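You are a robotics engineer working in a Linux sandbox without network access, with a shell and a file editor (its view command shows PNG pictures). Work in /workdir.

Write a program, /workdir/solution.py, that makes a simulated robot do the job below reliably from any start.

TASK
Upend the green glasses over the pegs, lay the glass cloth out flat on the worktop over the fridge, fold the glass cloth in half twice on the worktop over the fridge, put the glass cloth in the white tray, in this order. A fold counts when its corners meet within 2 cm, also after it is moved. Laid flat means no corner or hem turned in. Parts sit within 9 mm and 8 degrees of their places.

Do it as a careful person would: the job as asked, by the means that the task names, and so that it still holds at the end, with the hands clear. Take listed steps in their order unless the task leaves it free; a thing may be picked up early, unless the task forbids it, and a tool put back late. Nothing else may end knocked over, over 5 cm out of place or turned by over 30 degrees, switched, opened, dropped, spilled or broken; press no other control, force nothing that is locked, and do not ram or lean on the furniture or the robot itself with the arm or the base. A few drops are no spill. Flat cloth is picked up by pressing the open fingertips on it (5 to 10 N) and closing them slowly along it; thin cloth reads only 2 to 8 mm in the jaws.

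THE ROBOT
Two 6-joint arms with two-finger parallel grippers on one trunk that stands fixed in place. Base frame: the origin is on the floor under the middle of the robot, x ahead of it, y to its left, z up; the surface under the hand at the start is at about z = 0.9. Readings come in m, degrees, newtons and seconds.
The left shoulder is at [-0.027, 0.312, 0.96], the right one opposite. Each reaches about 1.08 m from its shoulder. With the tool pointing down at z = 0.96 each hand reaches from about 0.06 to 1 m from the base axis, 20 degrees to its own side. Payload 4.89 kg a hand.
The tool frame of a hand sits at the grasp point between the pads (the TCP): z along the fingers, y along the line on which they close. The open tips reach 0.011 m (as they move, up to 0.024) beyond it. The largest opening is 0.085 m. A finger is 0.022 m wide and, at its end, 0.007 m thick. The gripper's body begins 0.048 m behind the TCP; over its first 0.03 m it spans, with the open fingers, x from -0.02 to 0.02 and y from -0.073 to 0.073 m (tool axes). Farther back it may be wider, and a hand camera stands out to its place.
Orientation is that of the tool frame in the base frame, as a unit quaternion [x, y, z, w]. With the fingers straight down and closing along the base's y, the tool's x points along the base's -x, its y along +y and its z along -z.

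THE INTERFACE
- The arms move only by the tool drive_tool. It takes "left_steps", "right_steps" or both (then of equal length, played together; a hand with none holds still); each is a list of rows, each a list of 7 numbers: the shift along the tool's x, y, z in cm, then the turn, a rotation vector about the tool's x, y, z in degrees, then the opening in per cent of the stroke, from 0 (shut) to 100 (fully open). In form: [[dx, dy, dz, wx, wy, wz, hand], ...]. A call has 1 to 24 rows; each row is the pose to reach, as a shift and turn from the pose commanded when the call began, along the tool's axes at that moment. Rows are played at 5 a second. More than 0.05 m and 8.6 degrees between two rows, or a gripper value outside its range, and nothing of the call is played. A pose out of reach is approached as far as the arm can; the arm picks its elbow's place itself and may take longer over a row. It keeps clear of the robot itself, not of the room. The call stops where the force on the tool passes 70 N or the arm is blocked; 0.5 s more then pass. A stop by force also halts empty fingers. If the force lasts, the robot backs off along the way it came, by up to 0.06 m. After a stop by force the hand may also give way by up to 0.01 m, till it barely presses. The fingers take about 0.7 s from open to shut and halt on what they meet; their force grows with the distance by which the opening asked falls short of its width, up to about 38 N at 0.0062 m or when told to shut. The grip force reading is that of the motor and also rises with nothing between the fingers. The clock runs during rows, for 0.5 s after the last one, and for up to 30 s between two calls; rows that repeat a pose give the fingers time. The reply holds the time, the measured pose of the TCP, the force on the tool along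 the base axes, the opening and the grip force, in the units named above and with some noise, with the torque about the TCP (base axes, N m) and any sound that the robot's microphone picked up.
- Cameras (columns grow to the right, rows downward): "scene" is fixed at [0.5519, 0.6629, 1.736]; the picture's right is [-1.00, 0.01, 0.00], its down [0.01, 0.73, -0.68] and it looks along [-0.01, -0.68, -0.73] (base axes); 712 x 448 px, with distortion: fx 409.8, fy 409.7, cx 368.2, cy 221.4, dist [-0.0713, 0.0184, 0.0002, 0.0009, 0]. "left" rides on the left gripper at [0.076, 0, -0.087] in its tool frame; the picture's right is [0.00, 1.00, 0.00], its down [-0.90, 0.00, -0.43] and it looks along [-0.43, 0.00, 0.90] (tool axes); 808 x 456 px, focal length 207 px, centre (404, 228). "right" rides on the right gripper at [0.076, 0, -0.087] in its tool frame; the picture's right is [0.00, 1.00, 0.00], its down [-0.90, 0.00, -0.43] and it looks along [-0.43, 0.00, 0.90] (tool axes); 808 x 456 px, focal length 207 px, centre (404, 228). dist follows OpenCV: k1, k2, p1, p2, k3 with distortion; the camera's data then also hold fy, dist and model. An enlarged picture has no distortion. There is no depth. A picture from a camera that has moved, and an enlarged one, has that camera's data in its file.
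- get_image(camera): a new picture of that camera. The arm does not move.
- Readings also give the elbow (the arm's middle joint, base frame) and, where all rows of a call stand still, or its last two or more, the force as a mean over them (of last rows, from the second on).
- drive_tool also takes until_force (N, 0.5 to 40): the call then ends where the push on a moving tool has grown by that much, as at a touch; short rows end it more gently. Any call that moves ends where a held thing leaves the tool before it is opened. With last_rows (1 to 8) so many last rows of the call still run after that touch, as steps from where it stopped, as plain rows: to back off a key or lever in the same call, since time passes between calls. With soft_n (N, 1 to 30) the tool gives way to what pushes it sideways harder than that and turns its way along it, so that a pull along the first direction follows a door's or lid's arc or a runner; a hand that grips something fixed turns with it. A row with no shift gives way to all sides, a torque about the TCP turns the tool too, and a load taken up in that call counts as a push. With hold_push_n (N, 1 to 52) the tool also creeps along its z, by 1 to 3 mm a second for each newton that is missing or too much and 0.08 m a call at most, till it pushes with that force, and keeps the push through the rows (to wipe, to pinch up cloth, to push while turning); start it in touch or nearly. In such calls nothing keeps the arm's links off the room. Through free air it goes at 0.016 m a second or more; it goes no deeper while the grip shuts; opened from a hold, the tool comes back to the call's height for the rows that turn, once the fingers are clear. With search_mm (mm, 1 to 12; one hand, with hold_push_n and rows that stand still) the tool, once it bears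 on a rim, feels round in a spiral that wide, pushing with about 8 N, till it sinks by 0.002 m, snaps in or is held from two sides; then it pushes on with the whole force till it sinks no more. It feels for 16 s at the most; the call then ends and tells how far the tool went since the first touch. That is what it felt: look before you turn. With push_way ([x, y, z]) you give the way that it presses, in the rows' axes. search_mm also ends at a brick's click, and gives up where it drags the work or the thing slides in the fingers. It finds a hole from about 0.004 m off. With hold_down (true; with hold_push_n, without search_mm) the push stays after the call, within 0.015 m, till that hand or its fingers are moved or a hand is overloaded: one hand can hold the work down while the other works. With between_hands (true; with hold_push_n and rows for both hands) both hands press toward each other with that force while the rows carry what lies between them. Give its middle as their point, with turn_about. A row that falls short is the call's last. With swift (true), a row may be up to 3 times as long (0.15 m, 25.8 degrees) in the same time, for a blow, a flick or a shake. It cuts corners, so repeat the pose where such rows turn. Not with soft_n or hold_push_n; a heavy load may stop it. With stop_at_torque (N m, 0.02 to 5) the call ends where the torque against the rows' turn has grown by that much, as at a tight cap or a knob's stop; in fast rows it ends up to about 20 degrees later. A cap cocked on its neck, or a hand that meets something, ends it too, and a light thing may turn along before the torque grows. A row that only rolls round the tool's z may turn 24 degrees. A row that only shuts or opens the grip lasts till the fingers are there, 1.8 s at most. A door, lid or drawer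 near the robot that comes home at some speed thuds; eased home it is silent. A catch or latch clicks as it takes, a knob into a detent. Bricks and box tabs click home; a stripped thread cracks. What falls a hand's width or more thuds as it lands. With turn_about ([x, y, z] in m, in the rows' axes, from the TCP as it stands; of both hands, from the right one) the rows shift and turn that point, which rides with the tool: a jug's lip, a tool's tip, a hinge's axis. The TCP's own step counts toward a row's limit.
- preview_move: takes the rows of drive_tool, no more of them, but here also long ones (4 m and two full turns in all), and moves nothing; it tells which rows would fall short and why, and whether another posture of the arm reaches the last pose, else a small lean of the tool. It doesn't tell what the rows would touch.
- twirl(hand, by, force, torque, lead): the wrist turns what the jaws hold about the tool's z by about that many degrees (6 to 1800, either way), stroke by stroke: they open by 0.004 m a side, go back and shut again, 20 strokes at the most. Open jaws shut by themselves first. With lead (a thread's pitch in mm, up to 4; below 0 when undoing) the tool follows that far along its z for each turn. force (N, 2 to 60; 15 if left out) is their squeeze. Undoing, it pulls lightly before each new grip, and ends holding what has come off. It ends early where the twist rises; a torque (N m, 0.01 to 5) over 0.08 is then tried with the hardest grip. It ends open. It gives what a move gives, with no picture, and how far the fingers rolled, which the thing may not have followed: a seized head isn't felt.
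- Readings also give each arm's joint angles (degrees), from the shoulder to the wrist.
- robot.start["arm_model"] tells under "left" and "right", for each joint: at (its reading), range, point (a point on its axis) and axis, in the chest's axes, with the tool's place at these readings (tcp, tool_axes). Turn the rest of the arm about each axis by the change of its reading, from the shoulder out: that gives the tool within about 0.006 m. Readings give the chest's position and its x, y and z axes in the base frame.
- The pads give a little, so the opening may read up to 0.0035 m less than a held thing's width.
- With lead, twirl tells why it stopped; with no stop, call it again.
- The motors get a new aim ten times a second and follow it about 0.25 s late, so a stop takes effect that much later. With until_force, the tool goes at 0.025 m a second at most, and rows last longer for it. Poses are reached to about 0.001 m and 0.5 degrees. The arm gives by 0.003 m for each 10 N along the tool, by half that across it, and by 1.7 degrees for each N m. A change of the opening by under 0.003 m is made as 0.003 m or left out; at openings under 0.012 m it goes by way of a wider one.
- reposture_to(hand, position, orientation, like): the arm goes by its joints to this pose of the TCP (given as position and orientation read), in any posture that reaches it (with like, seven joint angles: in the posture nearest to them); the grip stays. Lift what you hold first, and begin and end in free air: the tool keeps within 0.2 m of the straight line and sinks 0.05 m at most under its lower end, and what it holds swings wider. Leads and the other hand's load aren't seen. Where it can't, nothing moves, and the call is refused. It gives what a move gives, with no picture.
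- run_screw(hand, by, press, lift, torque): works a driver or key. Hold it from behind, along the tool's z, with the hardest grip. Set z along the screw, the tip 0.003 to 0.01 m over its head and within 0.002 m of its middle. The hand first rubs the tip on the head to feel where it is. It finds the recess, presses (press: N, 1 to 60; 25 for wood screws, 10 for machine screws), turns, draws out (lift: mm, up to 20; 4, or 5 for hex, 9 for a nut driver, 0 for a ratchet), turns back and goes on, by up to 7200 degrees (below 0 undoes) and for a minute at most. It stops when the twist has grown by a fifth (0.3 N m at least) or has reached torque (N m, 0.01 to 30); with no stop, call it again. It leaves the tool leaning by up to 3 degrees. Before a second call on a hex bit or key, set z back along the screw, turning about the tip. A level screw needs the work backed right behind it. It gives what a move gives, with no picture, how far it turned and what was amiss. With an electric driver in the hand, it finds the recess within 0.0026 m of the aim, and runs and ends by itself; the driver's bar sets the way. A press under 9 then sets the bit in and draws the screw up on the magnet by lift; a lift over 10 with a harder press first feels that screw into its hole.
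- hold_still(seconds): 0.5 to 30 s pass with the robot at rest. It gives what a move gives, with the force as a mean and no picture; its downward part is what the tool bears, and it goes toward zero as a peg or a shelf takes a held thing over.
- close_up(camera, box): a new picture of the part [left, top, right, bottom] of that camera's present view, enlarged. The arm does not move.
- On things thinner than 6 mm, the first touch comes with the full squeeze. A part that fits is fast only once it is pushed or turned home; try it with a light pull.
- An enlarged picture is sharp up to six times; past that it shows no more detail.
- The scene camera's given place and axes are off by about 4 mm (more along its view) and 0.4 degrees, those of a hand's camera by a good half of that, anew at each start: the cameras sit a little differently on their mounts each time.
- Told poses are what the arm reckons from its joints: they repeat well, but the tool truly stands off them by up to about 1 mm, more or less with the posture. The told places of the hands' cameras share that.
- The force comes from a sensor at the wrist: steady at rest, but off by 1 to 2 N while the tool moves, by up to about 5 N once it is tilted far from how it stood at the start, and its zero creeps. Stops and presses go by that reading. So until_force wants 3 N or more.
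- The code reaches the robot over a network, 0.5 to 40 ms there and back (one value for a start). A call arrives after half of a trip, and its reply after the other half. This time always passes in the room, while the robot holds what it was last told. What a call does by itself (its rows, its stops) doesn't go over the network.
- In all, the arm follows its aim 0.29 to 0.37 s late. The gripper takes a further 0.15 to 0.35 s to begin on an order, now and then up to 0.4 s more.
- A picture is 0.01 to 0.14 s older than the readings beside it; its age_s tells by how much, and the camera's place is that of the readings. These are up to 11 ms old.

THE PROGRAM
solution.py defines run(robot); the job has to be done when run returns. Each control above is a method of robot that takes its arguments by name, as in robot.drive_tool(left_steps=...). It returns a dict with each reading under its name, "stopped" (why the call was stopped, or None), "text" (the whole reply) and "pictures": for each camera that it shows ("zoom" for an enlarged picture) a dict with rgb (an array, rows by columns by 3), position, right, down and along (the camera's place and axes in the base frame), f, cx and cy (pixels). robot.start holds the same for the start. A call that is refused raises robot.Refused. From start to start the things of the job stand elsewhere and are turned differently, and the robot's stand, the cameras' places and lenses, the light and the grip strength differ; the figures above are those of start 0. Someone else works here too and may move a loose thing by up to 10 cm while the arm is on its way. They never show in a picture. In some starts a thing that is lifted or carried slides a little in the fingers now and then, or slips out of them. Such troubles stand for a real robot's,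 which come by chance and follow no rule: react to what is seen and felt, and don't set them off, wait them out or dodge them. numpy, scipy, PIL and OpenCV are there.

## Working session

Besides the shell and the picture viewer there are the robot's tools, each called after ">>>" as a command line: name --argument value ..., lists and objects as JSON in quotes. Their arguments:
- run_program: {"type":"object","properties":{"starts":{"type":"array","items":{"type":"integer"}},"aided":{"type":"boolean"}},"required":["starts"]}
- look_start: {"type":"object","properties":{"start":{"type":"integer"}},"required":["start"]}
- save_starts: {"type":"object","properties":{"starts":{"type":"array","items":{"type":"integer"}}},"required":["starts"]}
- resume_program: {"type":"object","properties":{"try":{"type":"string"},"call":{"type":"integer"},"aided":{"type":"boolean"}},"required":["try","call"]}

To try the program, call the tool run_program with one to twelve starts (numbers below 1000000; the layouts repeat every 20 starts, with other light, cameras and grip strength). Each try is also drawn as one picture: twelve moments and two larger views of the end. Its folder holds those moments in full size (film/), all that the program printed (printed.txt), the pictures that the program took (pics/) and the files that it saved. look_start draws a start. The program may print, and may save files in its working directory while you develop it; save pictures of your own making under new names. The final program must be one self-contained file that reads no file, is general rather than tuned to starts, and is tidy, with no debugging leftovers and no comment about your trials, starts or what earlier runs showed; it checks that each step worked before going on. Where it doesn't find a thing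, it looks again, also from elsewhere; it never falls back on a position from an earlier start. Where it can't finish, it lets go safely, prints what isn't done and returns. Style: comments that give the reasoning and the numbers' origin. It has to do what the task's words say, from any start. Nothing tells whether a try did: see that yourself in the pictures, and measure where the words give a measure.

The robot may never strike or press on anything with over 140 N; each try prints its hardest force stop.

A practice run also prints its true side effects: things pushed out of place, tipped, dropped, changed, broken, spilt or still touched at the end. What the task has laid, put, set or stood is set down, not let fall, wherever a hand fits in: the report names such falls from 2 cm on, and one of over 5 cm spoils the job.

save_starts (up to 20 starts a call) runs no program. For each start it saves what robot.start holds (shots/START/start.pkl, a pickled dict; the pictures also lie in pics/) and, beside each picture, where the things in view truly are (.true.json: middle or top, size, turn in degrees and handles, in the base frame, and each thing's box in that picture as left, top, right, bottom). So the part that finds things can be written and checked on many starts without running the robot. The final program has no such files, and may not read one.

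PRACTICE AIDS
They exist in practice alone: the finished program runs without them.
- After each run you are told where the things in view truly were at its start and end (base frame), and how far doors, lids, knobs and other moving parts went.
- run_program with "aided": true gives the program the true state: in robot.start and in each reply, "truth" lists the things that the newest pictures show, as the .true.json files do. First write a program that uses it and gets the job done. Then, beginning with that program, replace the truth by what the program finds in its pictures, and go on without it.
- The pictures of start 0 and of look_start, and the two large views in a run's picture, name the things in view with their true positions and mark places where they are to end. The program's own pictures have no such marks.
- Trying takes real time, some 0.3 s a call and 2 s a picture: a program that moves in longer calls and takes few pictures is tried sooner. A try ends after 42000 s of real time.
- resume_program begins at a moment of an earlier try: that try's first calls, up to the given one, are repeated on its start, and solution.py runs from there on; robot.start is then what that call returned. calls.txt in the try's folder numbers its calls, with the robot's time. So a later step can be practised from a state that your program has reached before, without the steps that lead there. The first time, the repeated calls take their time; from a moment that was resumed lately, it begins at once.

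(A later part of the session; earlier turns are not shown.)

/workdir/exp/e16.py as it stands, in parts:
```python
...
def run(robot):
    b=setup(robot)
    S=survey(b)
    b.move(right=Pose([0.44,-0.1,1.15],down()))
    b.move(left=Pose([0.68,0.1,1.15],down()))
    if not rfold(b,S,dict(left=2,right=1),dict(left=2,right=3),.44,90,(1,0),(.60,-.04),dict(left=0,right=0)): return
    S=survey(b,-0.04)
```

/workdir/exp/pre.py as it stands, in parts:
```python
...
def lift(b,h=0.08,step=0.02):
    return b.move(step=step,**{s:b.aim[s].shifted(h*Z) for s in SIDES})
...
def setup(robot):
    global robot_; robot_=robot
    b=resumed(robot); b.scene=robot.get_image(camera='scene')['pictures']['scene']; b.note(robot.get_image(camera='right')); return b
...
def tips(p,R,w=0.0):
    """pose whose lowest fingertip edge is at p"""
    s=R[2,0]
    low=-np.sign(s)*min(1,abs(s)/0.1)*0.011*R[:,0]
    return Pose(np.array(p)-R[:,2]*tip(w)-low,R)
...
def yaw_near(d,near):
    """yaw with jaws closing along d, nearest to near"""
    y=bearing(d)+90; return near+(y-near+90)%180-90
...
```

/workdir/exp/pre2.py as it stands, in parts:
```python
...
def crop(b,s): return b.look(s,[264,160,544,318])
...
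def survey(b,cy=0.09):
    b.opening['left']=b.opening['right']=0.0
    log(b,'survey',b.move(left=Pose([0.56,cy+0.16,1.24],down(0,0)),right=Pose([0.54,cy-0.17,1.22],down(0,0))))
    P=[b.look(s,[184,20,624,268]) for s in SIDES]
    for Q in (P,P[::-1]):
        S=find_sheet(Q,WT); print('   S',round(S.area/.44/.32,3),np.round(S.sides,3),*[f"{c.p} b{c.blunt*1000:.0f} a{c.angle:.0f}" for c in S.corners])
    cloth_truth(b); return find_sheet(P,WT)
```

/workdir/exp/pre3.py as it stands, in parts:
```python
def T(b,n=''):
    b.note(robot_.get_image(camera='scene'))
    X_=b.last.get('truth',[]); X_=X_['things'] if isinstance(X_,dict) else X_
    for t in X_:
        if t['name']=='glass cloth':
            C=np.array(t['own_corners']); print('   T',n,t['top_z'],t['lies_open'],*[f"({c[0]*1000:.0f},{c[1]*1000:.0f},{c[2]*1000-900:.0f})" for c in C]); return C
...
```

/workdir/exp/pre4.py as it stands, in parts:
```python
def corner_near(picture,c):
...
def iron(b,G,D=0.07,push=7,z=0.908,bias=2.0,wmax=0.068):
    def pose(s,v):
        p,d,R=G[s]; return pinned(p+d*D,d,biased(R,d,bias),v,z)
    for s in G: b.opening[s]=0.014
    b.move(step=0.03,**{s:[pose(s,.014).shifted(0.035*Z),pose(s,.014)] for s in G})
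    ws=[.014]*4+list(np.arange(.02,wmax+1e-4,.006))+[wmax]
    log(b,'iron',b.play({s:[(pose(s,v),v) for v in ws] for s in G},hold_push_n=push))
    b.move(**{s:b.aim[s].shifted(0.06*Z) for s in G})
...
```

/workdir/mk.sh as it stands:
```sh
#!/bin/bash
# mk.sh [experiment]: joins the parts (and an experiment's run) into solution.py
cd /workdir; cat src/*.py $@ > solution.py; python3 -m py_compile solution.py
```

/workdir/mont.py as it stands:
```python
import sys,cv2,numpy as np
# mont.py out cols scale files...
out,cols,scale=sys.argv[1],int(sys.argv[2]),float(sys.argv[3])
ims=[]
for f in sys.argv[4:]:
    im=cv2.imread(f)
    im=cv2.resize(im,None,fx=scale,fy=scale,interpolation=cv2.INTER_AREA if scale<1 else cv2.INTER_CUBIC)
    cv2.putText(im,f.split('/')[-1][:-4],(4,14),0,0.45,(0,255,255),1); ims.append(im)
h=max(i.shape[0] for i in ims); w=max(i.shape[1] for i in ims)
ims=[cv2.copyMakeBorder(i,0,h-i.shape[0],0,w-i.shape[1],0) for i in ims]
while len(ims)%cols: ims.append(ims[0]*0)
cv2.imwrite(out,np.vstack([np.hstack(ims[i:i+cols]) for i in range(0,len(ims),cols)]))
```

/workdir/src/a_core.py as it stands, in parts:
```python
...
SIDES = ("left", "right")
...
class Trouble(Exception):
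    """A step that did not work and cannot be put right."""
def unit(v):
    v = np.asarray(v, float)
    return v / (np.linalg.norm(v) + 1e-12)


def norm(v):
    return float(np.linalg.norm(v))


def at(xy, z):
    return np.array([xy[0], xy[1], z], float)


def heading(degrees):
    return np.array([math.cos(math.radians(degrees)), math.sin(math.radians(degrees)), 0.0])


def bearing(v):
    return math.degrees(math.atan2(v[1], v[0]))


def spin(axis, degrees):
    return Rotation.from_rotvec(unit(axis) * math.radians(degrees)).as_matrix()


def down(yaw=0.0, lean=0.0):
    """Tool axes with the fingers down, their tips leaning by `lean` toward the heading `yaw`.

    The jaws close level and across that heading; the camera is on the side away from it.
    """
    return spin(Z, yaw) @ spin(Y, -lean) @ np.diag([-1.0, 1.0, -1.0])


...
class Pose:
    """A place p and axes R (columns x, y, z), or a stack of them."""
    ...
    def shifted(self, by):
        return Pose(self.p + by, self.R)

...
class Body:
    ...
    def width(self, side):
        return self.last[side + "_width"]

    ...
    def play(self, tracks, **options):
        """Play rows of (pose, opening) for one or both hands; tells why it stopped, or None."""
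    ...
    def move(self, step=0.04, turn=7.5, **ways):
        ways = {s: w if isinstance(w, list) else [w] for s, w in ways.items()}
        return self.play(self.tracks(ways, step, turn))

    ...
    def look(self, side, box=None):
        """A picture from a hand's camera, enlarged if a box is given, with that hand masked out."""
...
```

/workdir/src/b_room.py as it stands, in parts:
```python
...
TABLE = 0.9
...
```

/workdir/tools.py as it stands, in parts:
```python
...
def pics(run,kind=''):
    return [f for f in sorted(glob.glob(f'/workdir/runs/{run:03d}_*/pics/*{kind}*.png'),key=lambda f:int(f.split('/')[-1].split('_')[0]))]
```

>>> resume_program --try "013_start0" --call 193 --aided true

```text
start 0: the program crashed; ended at 395 s after 31 calls; force stops 0; side effects: glass cloth is still touched; picture: runs/026_start0/film.png
truly, at the start (base frame, m): peg board middle [0.861, -0.254, 0.947], turned -72.0 degrees; green juice glass middle [0.638, -0.128, 0.97], turned -93.0 degrees; green juice glass middle [0.671, -0.285, 0.97], turned -112.0 degrees; green juice glass middle [0.689, -0.37, 0.97], turned -83.0 degrees; green juice glass middle [0.68, -0.442, 0.97], turned -90.0 degrees; green juice glass middle [0.675, -0.522, 0.97], turned -99.0 degrees; glass cloth middle [0.473, -0.271, 0.916], its own corners [[0.364, -0.347, 0.901], [0.594, -0.361, 0.903], [0.588, -0.199, 0.901], [0.357, -0.215, 0.901]], 28% lying open; worktop over the fridge top [0.57, 0.06, 0.9], turned -90.0 degrees; cloth tray top [0.454, -0.483, 0.904], turned -1.0 degrees; white tray middle [0.454, -0.483, 0.915], turned -1.0 degrees
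truly, at the end (base frame, m): peg board middle [0.86, -0.254, 0.947], turned -72.0 degrees; green juice glass middle [0.817, -0.118, 0.986], turned -147.0 degrees; green juice glass middle [0.838, -0.186, 0.986], turned -127.0 degrees; green juice glass middle [0.904, -0.384, 0.986], turned -27.0 degrees; green juice glass middle [0.883, -0.32, 0.986], turned 140.0 degrees; green juice glass middle [0.862, -0.252, 0.986], turned 161.0 degrees; glass cloth middle [0.471, -0.057, 0.946], its own corners [[0.594, -0.19, 0.901], [0.504, -0.123, 1.045], [0.336, 0.025, 1.04], [0.55, 0.107, 0.901]], 51% lying open; worktop over the fridge top [0.57, 0.06, 0.9], turned -90.0 degrees; white tray middle [0.454, -0.483, 0.915], turned -1.0 degrees
truly, parts that move: kitchen scale tare button slides from 0 (shut) to 2 (open) mm: -0 at the start, -0 to -0 on the way, -0 at the end; fridge wall switch turns from 0 (shut) to 14 (open) degrees: -0 at the start, -0 to -0 on the way, -0 at the end; kettle switch turns from 0 (shut) to 14 (open) degrees: 0 at the start, 0 to 0 on the way, 0 at the end
4) a107 d45
381 pinch  L [ 0.718 -0.084  0.925] w=2.7 F=[-0.1  1.   7.2] R [ 0.44  -0.081  0.926] w=4.7 F=[ 1.  -0.7  7.1]
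   T pinched 0.918 0.93 (414,300,1) (421,-93,1) (727,-112,1) (720,288,1)
turn 93.71991098675272
387 up  L [0.623 0.096 1.323] w=2.7 F=[-0.2  0.6 -0.7] R [ 0.639 -0.178  1.321] w=2.7 F=[ 0.2  0.1 -0.2]
   T hang 1.313 0.11 (652,-189,7) (648,-189,383) (639,108,373) (646,113,31)
391 lower  L [0.338 0.097 1.077] w=2.7 F=[ 1.3  0.6 -0.3] R [ 0.352 -0.178  1.078] w=2.7 F=[0.6 0.4 0.1]
   T laid 1.069 0.65 (592,-191,1) (362,-190,141) (358,109,130) (574,110,1)
span 0.2160023148024113 0.30755552211486503 a -179.73474365662403
span 0.2160023148024113 0.30755552211486503 a -179.73474365662403
394 return the left hand fell short L [0.329 0.    1.087] w=2.7 F=[ 0.6  1.2 -0.6] R [ 0.483 -0.134  1.088] w=2.7 F=[0.  0.3 0.1]
   T near 1.079 0.52 (594,-190,1) (499,-132,152) (335,25,141) (550,107,1)
span 0.23010649708341574 0.30755552211486503 a -159.12338153626538
span 0.23010649708341574 0.30755552211486503 a -159.12338153626538
394 down the left hand fell short L [0.33  0.    1.086] w=2.7 F=[ 0.3  1.  -0.7] R [ 0.488 -0.125  1.082] w=2.7 F=[-0.1  0.1  0.3]
   T down 1.076 0.51 (594,-190,1) (504,-123,145) (336,25,140) (550,107,1)
span 0.23010649708341574 0.30755552211486503 a -159.12338153626538
Traceback (most recent call last):
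  File "solution.py", line 730, in run
    if not rfold(b,S,dict(left=2,right=1),dict(left=2,right=3),.44,90,(1,0),(.60,-.04),dict(left=0,right=0)): return
           ~~~~~^^^^^^^^^^^^^^^^^^^^^^^^^^^^^^^^^^^^^^^^^^^^^^^^^^^^^^^^^^^^^^^^^^^^^^^^^^^^^^^^^^^^^^^^^^^^
  File "solution.py", line 722, in rfold
    log(b,'unpinch',b.play({s:[(opened(s,v),v) for v in ws] for s in SIDES},hold_push_n=7)); T(b,'unpinched')
                    ~~~~~~^^^^^^^^^^^^^^^^^^^^^^^^^^^^^^^^^^^^^^^^^^^^^^^^^^^^^^^^^^^^^^^^
  File "solution.py", line 262, in play
    reply = self.note(self.robot.drive_tool(**rows, **options))
                      ~~~~~~~~~~~~~~~~~~~~~^^^^^^^^^^^^^^^^^^^
Refused: row 1 steps farther than a row can; nothing moved
```

```bash
cd /workdir && sed -i 's/dict(left=2,right=3),.44/dict(left=3,right=0),.44/' exp/e16.py && ./mk.sh exp/pre.py exp/pre2.py exp/pre3.py exp/pre4.py exp/e16.py && cat runs/026_start0/calls.txt | tail -35 | cut -c1-120
```

```text
189 355.4 s close_up
190 357.1 s drive_tool
191 358.7 s drive_tool
192 360.9 s drive_tool
193 361.0 s close_up
194 361.0 s get_image
195 361.1 s get_image
196 363.2 s drive_tool
197 363.2 s close_up
198 363.2 s close_up
199 365.1 s drive_tool
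200 367.1 s drive_tool
201 369.6 s drive_tool
202 369.7 s get_image
203 369.7 s get_image
204 371.4 s drive_tool
205 380.6 s drive_tool
206 380.6 s get_image
207 380.6 s close_up
208 380.7 s close_up
209 386.1 s drive_tool
210 387.4 s drive_tool
211 387.4 s get_image
212 391.4 s drive_tool
213 391.4 s get_image
214 391.5 s get_image
215 391.5 s get_image
216 393.6 s drive_tool
217 393.6 s get_image
218 393.6 s get_image
219 393.7 s get_image
220 394.5 s drive_tool
221 394.5 s get_image
222 394.6 s close_up
223 394.6 s close_up
```

>>> resume_program --try "013_start0" --call 193 --aided true

```text
start 0: the program ran to its end; ended at 408 s after 40 calls; force stops 0; side effects: none; picture: runs/027_start0/film.png
truly, at the start (base frame, m): peg board middle [0.861, -0.254, 0.947], turned -72.0 degrees; green juice glass middle [0.638, -0.128, 0.97], turned -93.0 degrees; green juice glass middle [0.671, -0.285, 0.97], turned -112.0 degrees; green juice glass middle [0.689, -0.37, 0.97], turned -83.0 degrees; green juice glass middle [0.68, -0.442, 0.97], turned -90.0 degrees; green juice glass middle [0.675, -0.522, 0.97], turned -99.0 degrees; glass cloth middle [0.473, -0.271, 0.916], its own corners [[0.364, -0.347, 0.901], [0.594, -0.361, 0.903], [0.588, -0.199, 0.901], [0.357, -0.215, 0.901]], 28% lying open; worktop over the fridge top [0.57, 0.06, 0.9], turned -90.0 degrees; cloth tray top [0.454, -0.483, 0.904], turned -1.0 degrees; white tray middle [0.454, -0.483, 0.915], turned -1.0 degrees
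truly, at the end (base frame, m): peg board middle [0.86, -0.254, 0.947], turned -72.0 degrees; green juice glass middle [0.817, -0.118, 0.986], turned -147.0 degrees; green juice glass middle [0.838, -0.186, 0.986], turned -127.0 degrees; green juice glass middle [0.904, -0.384, 0.986], turned -27.0 degrees; green juice glass middle [0.883, -0.32, 0.986], turned 140.0 degrees; green juice glass middle [0.862, -0.252, 0.986], turned 161.0 degrees; glass cloth middle [0.506, -0.05, 0.904], its own corners [[0.588, -0.198, 0.901], [0.52, -0.19, 0.903], [0.554, 0.086, 0.902], [0.591, 0.089, 0.901]], 50% lying open; worktop over the fridge top [0.57, 0.06, 0.9], turned -90.0 degrees; cloth tray top [0.454, -0.483, 0.904], turned -1.0 degrees; white tray middle [0.454, -0.483, 0.915], turned -1.0 degrees; kitchen scale tare button middle [0.864, 0.205, 0.919], slid to -0.0 (shut 0.0, open 0.002)
truly, parts that move: kitchen scale tare button slides from 0 (shut) to 2 (open) mm: -0 at the start, -0 to -0 on the way, -0 at the end; fridge wall switch turns from 0 (shut) to 14 (open) degrees: -0 at the start, -0 to -0 on the way, -0 at the end; kettle switch turns from 0 (shut) to 14 (open) degrees: 0 at the start, 0 to 0 on the way, 0 at the end
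 0.722 -0.128] b0 a86 [0.726 0.309] b9 a89
   S 0.947 [0.433 0.308 0.432 0.314] [0.413 0.322] b3 a82 [ 0.415 -0.111] b2 a99 [ 0.723 -0.127] b-1 a90 [0.726 0.305] b7 a89
   T 0.91 0.99 [0.415, 0.318, 0.901] [0.42, -0.112, 0.901] [0.725, -0.12, 0.907] [0.723, 0.305, 0.901]
370 hover  L [ 0.713 -0.112  1.024] w=44.5 F=[ 0.2  0.6 -0.6] R [ 0.426 -0.097  1.023] w=44.5 F=[0.3 0.3 0.7]
left look (722,-128) tip(725,-126) a86 d131 -> (724,-124) tip(726,-120) a89 d132
right look (411,-109) tip(418,-113) a98 d43 -> (422,-109) tip(421,-115) a109 d46
382 pinch  L [ 0.717 -0.083  0.925] w=2.7 F=[-0.2  2.1  8.5] R [ 0.439 -0.082  0.928] w=2.7 F=[-0.7 -0.7  8.2]
   T pinched 0.918 0.93 (415,302,1) (424,-96,1) (728,-111,1) (721,289,1)
turn 93.48421203318458
388 up  L [0.625 0.096 1.323] w=2.7 F=[-0.6 -0.2 -1. ] R [ 0.639 -0.18   1.321] w=2.0 F=[-0.2  1.2  0. ]
   T hang 1.313 0.09 (655,-192,6) (642,-190,381) (642,107,374) (638,109,29)
393 lower  L [0.339 0.098 1.079] w=2.7 F=[ 0.4  0.  -0.8] R [ 0.353 -0.179  1.078] w=2.0 F=[0.3 1.6 0.6]
   T laid 1.069 0.64 (590,-194,1) (356,-189,139) (357,110,131) (591,88,1)
span 0.2820017730440715 0.3078127367090281 a 89.79682432853363
span 0.2820017730440715 0.3078127367090281 a 89.79682432853363
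396 return  L [0.494 0.09  0.991] w=2.7 F=[ 0.8  1.  -0.8] R [ 0.493 -0.186  0.989] w=2.0 F=[0.1 0.6 0.4]
   T near 0.981 0.5 (591,-194,1) (495,-196,50) (511,100,42) (589,88,1)
span 0.2820070921094007 0.3078127367090281 a 90.40634623330904
span 0.2820070921094007 0.3078127367090281 a 90.40634623330904
398 down  L [0.532 0.087 0.93 ] w=2.7 F=[0.4 0.  2.5] R [ 0.533 -0.188  0.928] w=2.0 F=[-1.   1.2  4.7]
   T down 0.922 0.49 (586,-196,1) (522,-194,2) (546,82,3) (584,87,1)
span 0.2820070921094007 0.3078127367090281 a 90.40634623330904
402 unpinch  L [0.556 0.087 0.923] w=50.3 F=[-2.2  0.7  7.4] R [ 0.558 -0.189  0.924] w=50.3 F=[-2.1  0.6  5.7]
   T unpinched 0.923 0.5 (588,-198,0) (522,-194,1) (555,85,2) (591,88,0)
   T released 0.928 0.5 (588,-198,1) (520,-190,3) (554,86,2) (591,89,1)
408 survey  L [0.562 0.119 1.237] w=0.0 F=[ 0.5  1.4 -0.9] R [ 0.538 -0.21   1.218] w=0.0 F=[-0.2  0.6  0.2]
   S 0.482 [0.321 0.213 0.322 0.202] [0.399 0.112] b1 a88 [ 0.404 -0.209] b-2 a100 [ 0.617 -0.208] b7 a79 [0.601 0.114] b4 a86
   S 0.477 [0.315 0.211 0.317 0.201] [0.403 0.108] b-1 a88 [ 0.408 -0.207] b-2 a105 [ 0.619 -0.206] b6 a86 [0.604 0.11 ] b1 a86
   T 0.928 0.5 [0.588, -0.198, 0.901] [0.52, -0.19, 0.903] [0.554, 0.086, 0.902] [0.591, 0.089, 0.901]
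```

```bash
cd /workdir && ls runs/027_start0/pics/*.png | wc -l && python3 - <<'EOF'
from tools import *
P=pics(27,'zoom'); print([p.split('/')[-1] for p in P])
import subprocess
subprocess.run(['python3','mont.py','v/a.png','2','0.9']+P[-8:-2])
EOF
```

```text
26
['235_zoom.png', '239_zoom.png', '240_zoom.png', '250_zoom.png', '251_zoom.png', '265_zoom.png', '266_zoom.png', '270_zoom.png', '271_zoom.png', '275_zoom.png', '276_zoom.png']
```

View /workdir/v/a.png

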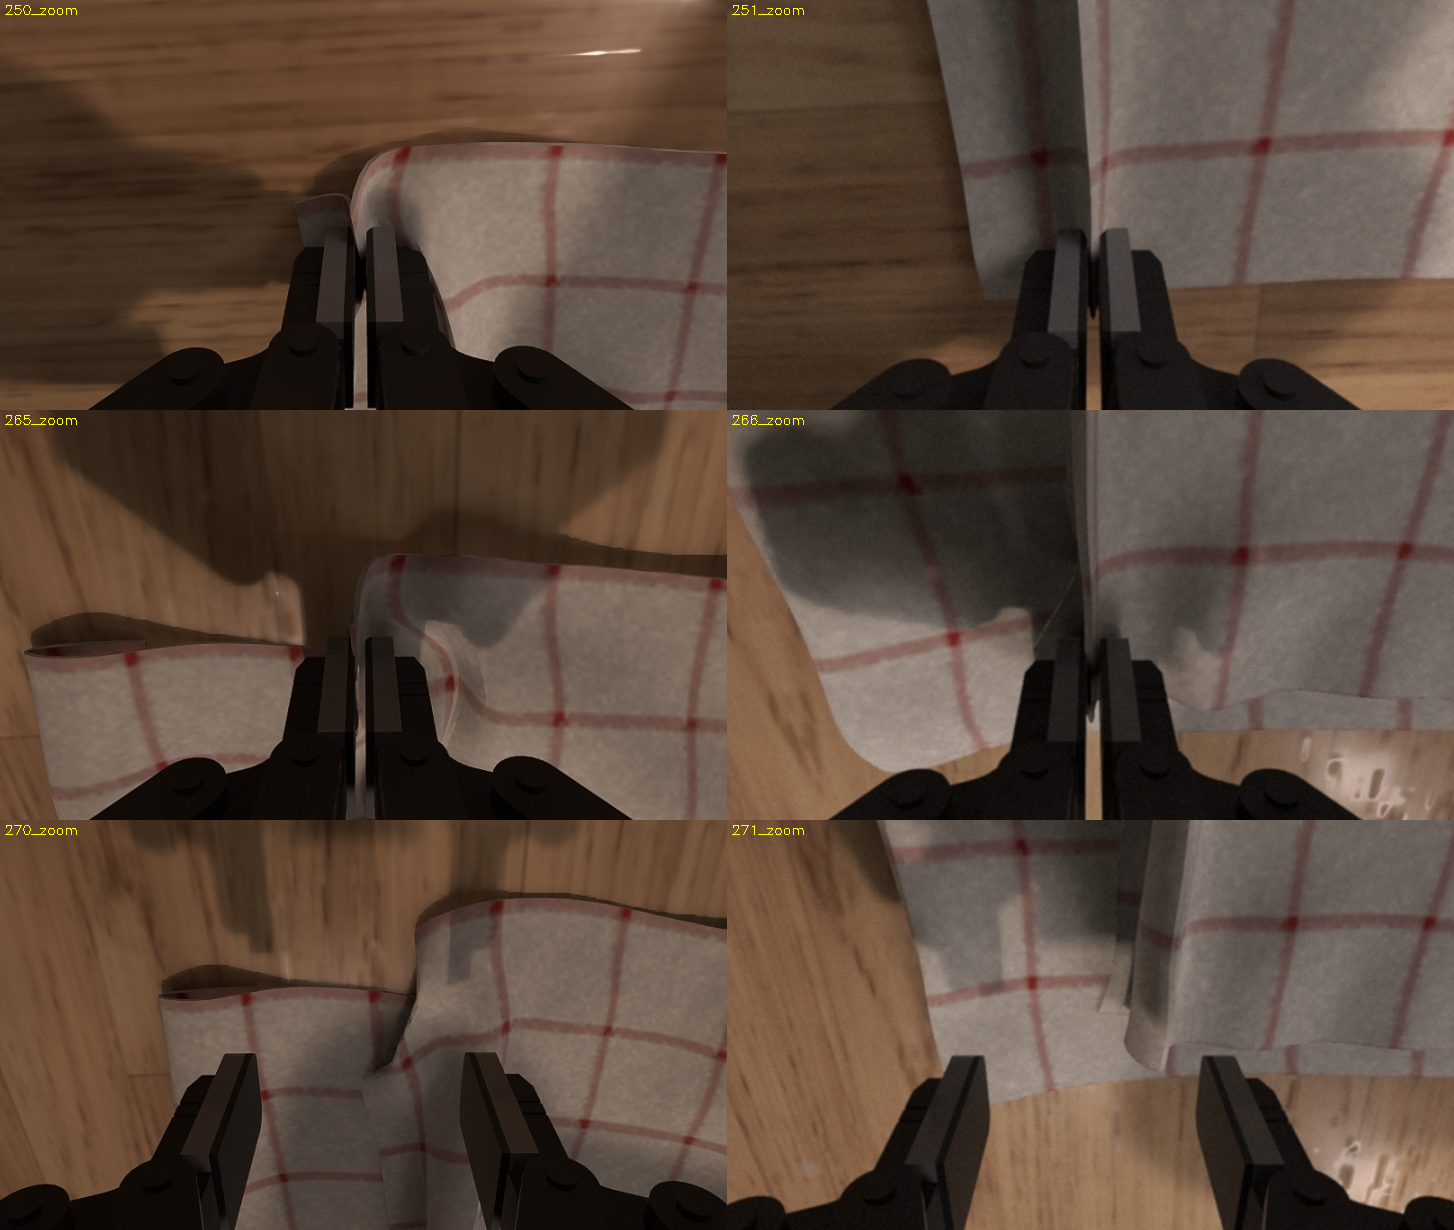

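```bash
cd /workdir && cut -c1-200 runs/021_start0/printed.txt | tail -22; echo; cut -c1-170 runs/025_start0/printed.txt | grep -v look | tail -32
```

```text
  File "<frozen runpy>", line 203, in _run_module_as_main
  File "<frozen runpy>", line 88, in _run_code
  File "solution.py", line 654, in run
    fold(b,S,dict(left=3,right=0),dict(left=-45,right=45),dict(left=2,right=1),.44,.39,.05,dict(left=.06,right=.06),dict(left=.044,right=.044),.909)
    ~~~~^^^^^^^^^^^^^^^^^^^^^^^^^^^^^^^^^^^^^^^^^^^^^^^^^^^^^^^^^^^^^^^^^^^^^^^^^^^^^^^^^^^^^^^^^^^^^^^^^^^^^^^^^^^^^^^^^^^^^^^^^^^^^^^^^^^^^^^^^^^^
  File "solution.py", line 645, in fold
    unpinch(b,E,z); T(b)
    ~~~~~~~^^^^^^^
  File "solution.py", line 617, in unpinch
    log(b,'unpinch',b.play({s:[(jawpose(p,d,R,v,z),v) for v in [0]*4+list(np.linspace(.012,w+.002,9))] for s,(p,d,R,w) in G.items()},hold_push_n=push))
                    ~~~~~~^^^^^^^^^^^^^^^^^^^^^^^^^^^^^^^^^^^^^^^^^^^^^^^^^^^^^^^^^^^^^^^^^^^^^^^^^^^^^^^^^^^^^^^^^^^^^^^^^^^^^^^^^^^^^^^^^^^^^^^^^^^^
  File "solution.py", line 262, in play
    reply = self.note(self.robot.drive_tool(**rows, **options))
                      ~~~~~~~~~~~~~~~~~~~~~^^^^^^^^^^^^^^^^^^^
           ~~~~~~~~~~~~^^
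Refused: row 1 steps farther than a row can; nothing moved

369 hover the left hand fell short L [ 0.704 -0.093  1.12 ] w=44.5 F=[ 0.4  1.3 -1.2] R [ 0.433 -0.09   1.119] w=44.5 F=[0.1 0.4 0.4]
375 pinch  L [ 0.713 -0.089  0.925] w=2.7 F=[-0.2 -2.1  8.9] R [ 0.438 -0.084  0.926] w=2.7 F=[ 0.1 -1.6  7.1]
   T pinched 0.929 0.94 (415,314,1) (424,-93,0) (718,-89,29) (721,303,1)
381 fold  L [0.709 0.204 0.996] w=2.0 F=[-0.4  1.2 -0.5] R [0.432 0.213 0.998] w=2.7 F=[0.5 0.1 0.4]
   T 3/4 1.001 0.53 (416,321,1) (423,207,63) (715,203,101) (721,298,1)
383 fold  L [0.704 0.261 0.939] w=2.0 F=[ 0.4  0.8 -0.3] R [0.429 0.273 0.939] w=2.7 F=[0.5 0.  0.6]
   T near 0.944 0.52 (417,337,1) (419,267,5) (709,260,44) (721,295,1)
385 fold  L [0.703 0.269 0.931] w=2.0 F=[ 0.5  0.8 -0.7] R [0.428 0.299 0.931] w=2.7 F=[ 0.7 -0.3  0.5]
   T deposit 0.936 0.51 (421,357,1) (418,289,3) (708,268,36) (721,294,1)
   T released 0.919 0.52 (421,358,1) (427,298,19) (715,296,15) (722,293,1)
394 iron  L [0.703 0.274 0.92 ] w=68.6 F=[ 0.1 -0.7  6.3] R [0.429 0.303 0.922] w=67.9 F=[-0.4 -1.   6.7]
   T ironed 0.921 0.52 (422,358,1) (416,331,21) (718,295,8) (723,293,1)
402 survey  L [0.56  0.278 1.238] w=0.0 F=[-0.1  1.  -0.6] R [ 0.54  -0.05   1.215] w=0.0 F=[-0.3  0.2  0.3]
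   S 0.495 [0.228 0.321 0.219 0.316] [0.418 0.363] b5 a91 [0.383 0.138] b2 a92 [0.699 0.082] b-1 a85 [0.727 0.299] b8 a86
   S 0.481 [0.222 0.319 0.224 0.319] [0.413 0.366] b10 a82 [0.389 0.145] b-2 a95 [0.701 0.078] b1 a84 [0.725 0.301] b7 a85
   T 0.921 0.52 [0.422, 0.358, 0.901] [0.416, 0.331, 0.921] [0.718, 0.295, 0.908] [0.723, 0.293, 0.901]
407 hover  L [0.712 0.287 1.018] w=50.3 F=[-0.4  0.2 -0.5] R [0.687 0.099 1.016] w=49.5 F=[-0.1  0.4  0.3]
412 pinch  L [0.689 0.284 0.926] w=3.5 F=[2.2 1.3 7. ] R [0.671 0.103 0.927] w=10.1 F=[2.  0.2 6.7]
   T pinched 0.931 0.48 (424,358,1) (419,330,21) (690,298,31) (688,284,1)
417 fold  L [0.499 0.33  0.975] w=3.5 F=[ 0.9  1.  -1.1] R [0.473 0.147 0.976] w=10.1 F=[0.3 0.6 0.7]
   T 3/4 0.98 0.28 (417,358,1) (413,330,21) (500,343,80) (499,329,51)
419 fold  L [0.459 0.338 0.944] w=3.5 F=[ 0.3  0.8 -0.8] R [0.436 0.157 0.942] w=10.1 F=[0.4 0.6 0.5]
   T near 0.949 0.27 (412,359,1) (409,331,20) (460,352,49) (460,338,20)
420 fold  L [0.448 0.341 0.936] w=3.5 F=[1.1 0.9 0.2] R [0.429 0.16  0.934] w=10.1 F=[0.4 0.5 1.1]
   T deposit 0.941 0.26 (407,360,1) (404,333,20) (448,354,41) (448,341,12)
   T released 0.967 0.25 (407,360,1) (400,340,4) (393,355,7) (415,338,19)
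429 iron  L [0.439 0.342 0.921] w=68.6 F=[1.9 0.2 5.6] R [0.42  0.16  0.923] w=68.6 F=[1.6 0.7 5.2]
   T ironed 0.927 0.27 (409,357,1) (402,337,3) (393,346,5) (403,335,23)
435 survey  L [0.561 0.278 1.236] w=0.0 F=[-0.1  2.  -0.8] R [ 0.541 -0.05   1.218] w=0.0 F=[-0.2  0.7  0.2]
   S 0.255 [0.225 0.159 0.218 0.16 ] [0.393 0.362] b10 a90 [0.36  0.139] b1 a93 [0.518 0.121] b-1 a101 [0.551 0.336] b3 a87
   S 0.249 [0.217 0.16  0.209 0.166] [0.389 0.363] b13 a84 [0.365 0.147] b-3 a97 [0.524 0.127] b-0 a103 [0.552 0.334] b-2 a87
   T 0.927 0.27 [0.409, 0.357, 0.901] [0.402, 0.337, 0.903] [0.393, 0.346, 0.905] [0.403, 0.335, 0.923]
```

```bash
cd /workdir && python3 - <<'EOF'
from tools import *
import subprocess
P=pics(25,'zoom'); print([p.split('/')[-1] for p in P])
subprocess.run(['python3','mont.py','v/a.png','2','0.8']+P[3:9])
EOF
```

```text
['235_zoom.png', '239_zoom.png', '240_zoom.png', '249_zoom.png', '250_zoom.png', '263_zoom.png', '264_zoom.png', '269_zoom.png', '270_zoom.png', '275_zoom.png', '276_zoom.png', '283_zoom.png', '284_zoom.png', '297_zoom.png', '298_zoom.png', '303_zoom.png', '304_zoom.png', '308_zoom.png', '309_zoom.png']
```

View /workdir/v/a.png

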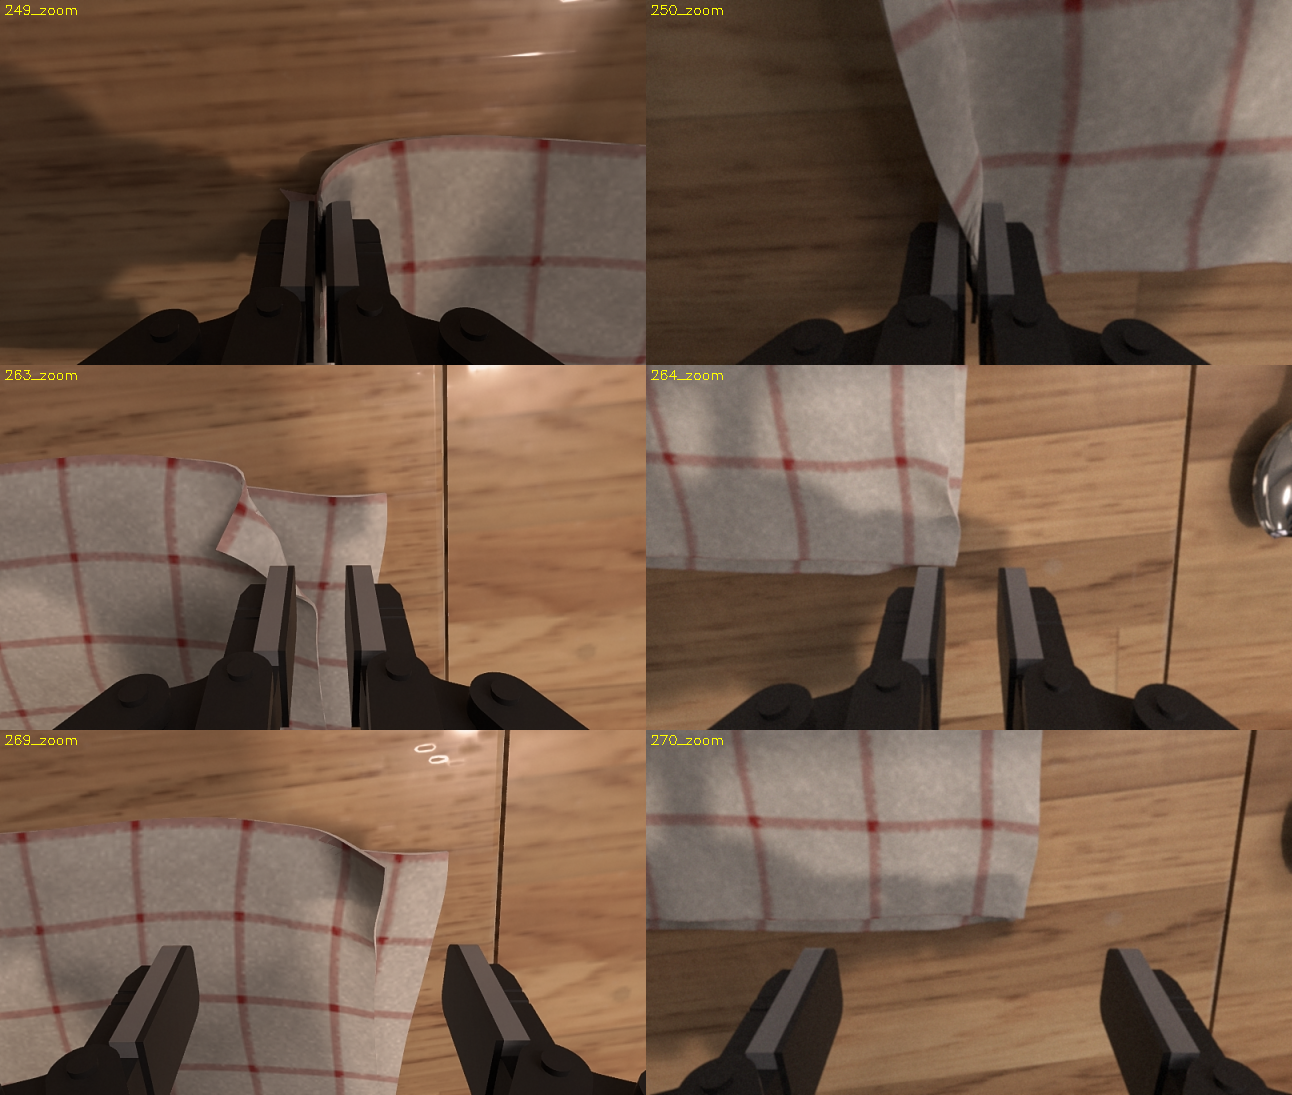

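```bash
cd /workdir
cat > exp/pre5.py <<'EOF'
def tipof(b,s,c,most=.03):
    n=corner_near(b.look(s),c)
    if norm(n.tip-c.p)<most: c.p=n.tip-.002*c.inward
def mm(p): return '('+','.join(f'{v*1000:.0f}' for v in p)+')'
def log(b,n,st=None):
    print(f"{b.last['time']:.0f} {n} {(st or '')[:60]}",*[f"{s[0].upper()} {mm(b.pose(s).p)} w={b.width(s)*1000:.1f}" for s in SIDES])
    if st and 'short' in st: raise Trouble(st)
def gaps(C,pairs): print('      gap',*[mm(C[i]-C[j]) for i,j in pairs])
def ncall(): return 0
EOF
cat > exp/e17.py <<'EOF'
def rfold(b,S,idx,own,L,u,goal,lean,hold=.036,w=.044,K=.02,z=.908,zp=.906):
    src={s:S.corners[i] for s,i in idx.items()}
    e=unit(src['left'].p-src['right'].p); n=np.array([-e[1],e[0]]); n*=np.sign(n@(np.array(S.middle)-src['left'].p))
    d=dict(left=unit(n-e),right=unit(n+e))
    R={s:down(yaw_near(d[s],dict(left=-45,right=-45)[s]),lean[s]) for s in SIDES}
    print([yaw_near(d[s],-45) for s in SIDES])
    b.opening['left']=b.opening['right']=w
    log(b,'hover',b.move(**{s:[tips(at(src[s].p+.03*d[s],1.04),R[s]),tips(at(src[s].p+.02*d[s],1.0),R[s])] for s in SIDES}))
    for s in SIDES: tipof(b,s,src[s])
    G={s:(src[s].p+hold*d[s],d[s],R[s],w) for s in SIDES}
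    def pose(s,v): return tips(at(G[s][0]-d[s]*w/2,zp),R[s],v)
    b.move(**{s:[pose(s,w).shifted(.02*Z),pose(s,w)] for s in SIDES})
    ws=[w]*4+list(np.linspace(w,.012,9)[1:])+[0,0]
    log(b,'pinch',b.play({s:[(pose(s,v),v) for v in ws] for s in SIDES},hold_push_n=7)); T(b,'pinched')
    crop(b,'right'); crop(b,'left')
    if min(b.width(s) for s in SIDES)<.0008: return False
    pl,pr=G['left'][0],G['right'][0]; mid=(pl+pr)/2-n*w/2; half=norm(pl-pr)/2+.004; a0=bearing(pl-pr); h=hold*.707; H=L-h
    a1=a0+((bearing(u)-bearing(-n)+180)%360-180); print('turn',a1-a0,half)
    def put(p,h,a=a1,tilt=0): return {s:tips(at(p,TABLE+h)+k*half*heading(a),spin(Y,-tilt)@spin(Z,a-a0)@R[s]) for s,k in (('left',1),('right',-1))}
    def go(L_,step=0.03): return b.move(step=step,**{s:[w_[s] for w_ in L_] for s in SIDES})
    u=np.array(u,float); goal=np.array(goal,float)
    c=(np.array(S.middle)+mid)/2
    log(b,'up',go([put(mid,.04,a0),put(c,H*.45,a0),put((c+goal)/2,H*.7,(a0+a1)/2,10),put(goal+.03*u,H*.9,a1,20),put(goal+.05*u,H+.04,a1,25)])); T(b,'hang')
    log(b,'lower',go([put(goal-.02*u,H-.02,a1,20),put(goal-(L/2+.035)*u,H-L/2-.005)],0.025)); C=T(b,'laid')
    for s in SIDES: b.look(s)
    def ret(back,hh):
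        a=bearing(C[own['left']]-C[own['right']]); m=(C[own['left']]+C[own['right']])[:2]/2; u1=(spin(Z,a-a1)@at(u,0))[:2]
        return {s:tips(at(m-(h+back)*u1,TABLE+hh)+k*half*heading(a),spin(Z,a-a0)@R[s]) for s,k in (('left',1),('right',-1))}
    top=L/2-h-K/2
    log(b,'return',go([ret(top,top+K),ret(.04,.04+K)],.02)); C=T(b,'near')
    for s in SIDES: b.look(s)
    return True
def land(b,own,held,var,hold=.036,z=.908):
    C=T(b,'start')
    e=unit((C[own['left']]-C[own['right']])[:2]); u=np.array([e[1],-e[0]])
    d=dict(left=unit(-u-e),right=unit(-u+e)); R={s:b.aim[s].R for s in SIDES}
    E={s:C[own[s]][:2]+hold*d[s] for s in SIDES}; print('span',norm(E['left']-E['right']),norm(b.aim['left'].p-b.aim['right'].p))
    pairs=[(held[s],own[s]) for s in SIDES]
    log(b,'down',b.move(step=.012,**{s:[tips(at(E[s]-.003*u,.922),R[s]),tips(at(E[s],z),R[s])] for s in SIDES})); gaps(T(b,'down'),pairs)
    crop(b,'right'); crop(b,'left')
    def opened(s,v): return tips(at(E[s]-d[s]*v/2,z),R[s],v)
    if var=='pin':
        ws=[0]*2+list(np.linspace(.012,.042,6))
        log(b,'open',b.play({s:[(opened(s,v),v) for v in ws] for s in SIDES})); gaps(T(b,'opened'),pairs)
    crop(b,'right'); crop(b,'left')
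    lift(b,0.03,0.02); gaps(T(b,'released'),pairs); crop(b,'right'); crop(b,'left')
    I={s:(C[own[s]][:2],d[s],R[s]) for s in SIDES}
    iron(b,I,z=.908,bias=2,D=.062); gaps(T(b,'ironed'),pairs); crop(b,'right'); crop(b,'left')
    lift(b,0.1,0.04)
def run(robot):
    b=setup(robot)
    S=survey(b)
    b.move(right=Pose([0.44,-0.1,1.15],down()))
    b.move(left=Pose([0.66,0.1,1.1],down()))
    if not rfold(b,S,dict(left=2,right=1),dict(left=3,right=0),.44,(1,0),(.60,-.02),dict(left=0,right=0)): return
    land(b,dict(left=3,right=0),dict(left=2,right=1),'pin')
    S=survey(b,-0.02)
EOF
cat > m.sh <<'EOF'
#!/bin/bash
cd /workdir; ./mk.sh exp/pre.py exp/pre2.py exp/pre3.py exp/pre4.py exp/pre5.py "$@"
EOF
chmod +x m.sh; ./m.sh exp/e17.py
```

```text
(no output)
```

>>> resume_program --try "013_start0" --call 193 --aided true

```text
start 0: the program ran to its end; ended at 418 s after 49 calls; force stops 0; side effects: none; picture: runs/028_start0/film.png
truly, at the start (base frame, m): peg board middle [0.861, -0.254, 0.947], turned -72.0 degrees; green juice glass middle [0.638, -0.128, 0.97], turned -93.0 degrees; green juice glass middle [0.671, -0.285, 0.97], turned -112.0 degrees; green juice glass middle [0.689, -0.37, 0.97], turned -83.0 degrees; green juice glass middle [0.68, -0.442, 0.97], turned -90.0 degrees; green juice glass middle [0.675, -0.522, 0.97], turned -99.0 degrees; glass cloth middle [0.473, -0.271, 0.916], its own corners [[0.364, -0.347, 0.901], [0.594, -0.361, 0.903], [0.588, -0.199, 0.901], [0.357, -0.215, 0.901]], 28% lying open; worktop over the fridge top [0.57, 0.06, 0.9], turned -90.0 degrees; cloth tray top [0.454, -0.483, 0.904], turned -1.0 degrees; white tray middle [0.454, -0.483, 0.915], turned -1.0 degrees
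truly, at the end (base frame, m): peg board middle [0.86, -0.254, 0.947], turned -72.0 degrees; green juice glass middle [0.817, -0.118, 0.986], turned -147.0 degrees; green juice glass middle [0.838, -0.186, 0.986], turned -127.0 degrees; green juice glass middle [0.904, -0.384, 0.986], turned -27.0 degrees; green juice glass middle [0.883, -0.32, 0.986], turned 140.0 degrees; green juice glass middle [0.862, -0.252, 0.986], turned 161.0 degrees; glass cloth middle [0.534, -0.068, 0.903], its own corners [[0.666, -0.209, 0.905], [0.636, -0.198, 0.903], [0.613, 0.092, 0.907], [0.617, 0.098, 0.911]], 51% lying open; worktop over the fridge top [0.57, 0.06, 0.9], turned -90.0 degrees; cloth tray top [0.454, -0.483, 0.904], turned -1.0 degrees; white tray middle [0.454, -0.483, 0.915], turned -1.0 degrees; small wine glass middle [0.62, 0.495, 0.976], turned -90.0 degrees; teaspoon middle [0.65, 0.415, 0.907], turned -4.0 degrees; kitchen scale tare button middle [0.864, 0.205, 0.919], slid to -0.0 (shut 0.0, open 0.002)
truly, parts that move: kitchen scale tare button slides from 0 (shut) to 2 (open) mm: -0 at the start, -0 to -0 on the way, -0 at the end; fridge wall switch turns from 0 (shut) to 14 (open) degrees: -0 at the start, -0 to -0 on the way, -0 at the end; kettle switch turns from 0 (shut) to 14 (open) degrees: 0 at the start, 0 to 0 on the way, 0 at the end
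363 survey  L (561,251,1240) w=0.0 R (541,-81,1219) w=0.0
   S 0.956 [0.43  0.312 0.437 0.31 ] [0.416 0.321] b1 a89 [ 0.411 -0.109] b3 a99 [ 0.722 -0.129] b0 a85 [0.726 0.308] b8 a90
   S 0.947 [0.434 0.308 0.432 0.314] [0.413 0.323] b4 a80 [ 0.415 -0.111] b2 a99 [ 0.722 -0.127] b-1 a90 [0.727 0.305] b7 a90
   T 0.91 0.99 [0.415, 0.318, 0.901] [0.42, -0.112, 0.901] [0.725, -0.12, 0.907] [0.723, 0.305, 0.901]
[41.279620669051326, -48.720379330948674]
370 hover  L (713,-112,1024) w=44.5 R (426,-96,1023) w=43.7
383 pinch  L (720,-109,925) w=2.7 R (433,-106,926) w=2.7
   T pinched 0.914 0.99 (419,306,1) (430,-105,0) (717,-112,14) (725,293,1)
turn 93.72037933094867 0.13285361608225787
390 up  L (642,106,1375) w=2.0 R (656,-142,1374) w=2.3
   T hang 1.369 0.13 (611,-189,42) (674,-148,447) (647,104,467) (679,100,37)
394 lower  L (340,114,1109) w=2.0 R (351,-152,1111) w=2.3
   T laid 1.099 0.7 (623,-208,7) (356,-158,180) (342,112,199) (628,95,15)
398 return  L (564,82,980) w=2.0 R (556,-185,980) w=2.3
   T near 0.97 0.52 (632,-208,7) (561,-190,48) (566,79,70) (616,95,15)
   T start 0.97 0.52 (632,-208,7) (561,-190,48) (566,79,70) (616,95,15)
span 0.252510459924444 0.26570723216451575
401 down  L (594,69,928) w=2.0 R (602,-184,928) w=2.3
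   T down 0.923 0.5 (638,-207,6) (608,-191,2) (595,66,19) (615,98,16)
      gap (-20,-32,3) (-30,16,-4)
403 open  L (608,84,926) w=41.7 R (618,-198,925) w=42.9
   T opened 0.92 0.51 (644,-207,1) (613,-194,3) (618,74,10) (621,107,2)
      gap (-3,-33,8) (-31,13,2)
   T released 0.919 0.51 (644,-207,3) (614,-194,3) (615,82,19) (618,102,15)
      gap (-3,-20,4) (-30,13,0)
410 iron  L (602,70,919) w=69.0 R (606,-192,920) w=68.3
   T ironed 0.917 0.51 (666,-209,5) (636,-198,3) (613,92,7) (617,98,11)
      gap (-4,-6,-4) (-30,11,-2)
417 survey  L (558,140,1237) w=0.0 R (540,-189,1218) w=0.0
   S 0.488 [0.326 0.22  0.309 0.215] [0.401 0.084] b3 a83 [ 0.447 -0.239] b-1 a89 [ 0.664 -0.207] b-1 a93 [0.615 0.098] b0 a93
   S 0.48 [0.314 0.218 0.308 0.212] [0.406 0.074] b-4 a90 [ 0.45  -0.236] b-1 a93 [ 0.667 -0.21 ] b0 a91 [0.617 0.094] b-3 a93
   T 0.917 0.51 [0.666, -0.209, 0.905] [0.636, -0.198, 0.903] [0.613, 0.092, 0.907] [0.617, 0.098, 0.911]
```

```bash
cd /workdir && python3 - <<'EOF'
from tools import *
import subprocess
P=pics(28,'zoom'); print([p.split('/')[-1] for p in P])
subprocess.run(['python3','mont.py','v/a.png','2','0.7']+P[-12:-2])
EOF
```

```text
['235_zoom.png', '239_zoom.png', '240_zoom.png', '250_zoom.png', '251_zoom.png', '266_zoom.png', '267_zoom.png', '270_zoom.png', '271_zoom.png', '274_zoom.png', '275_zoom.png', '280_zoom.png', '281_zoom.png', '284_zoom.png', '285_zoom.png']
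```

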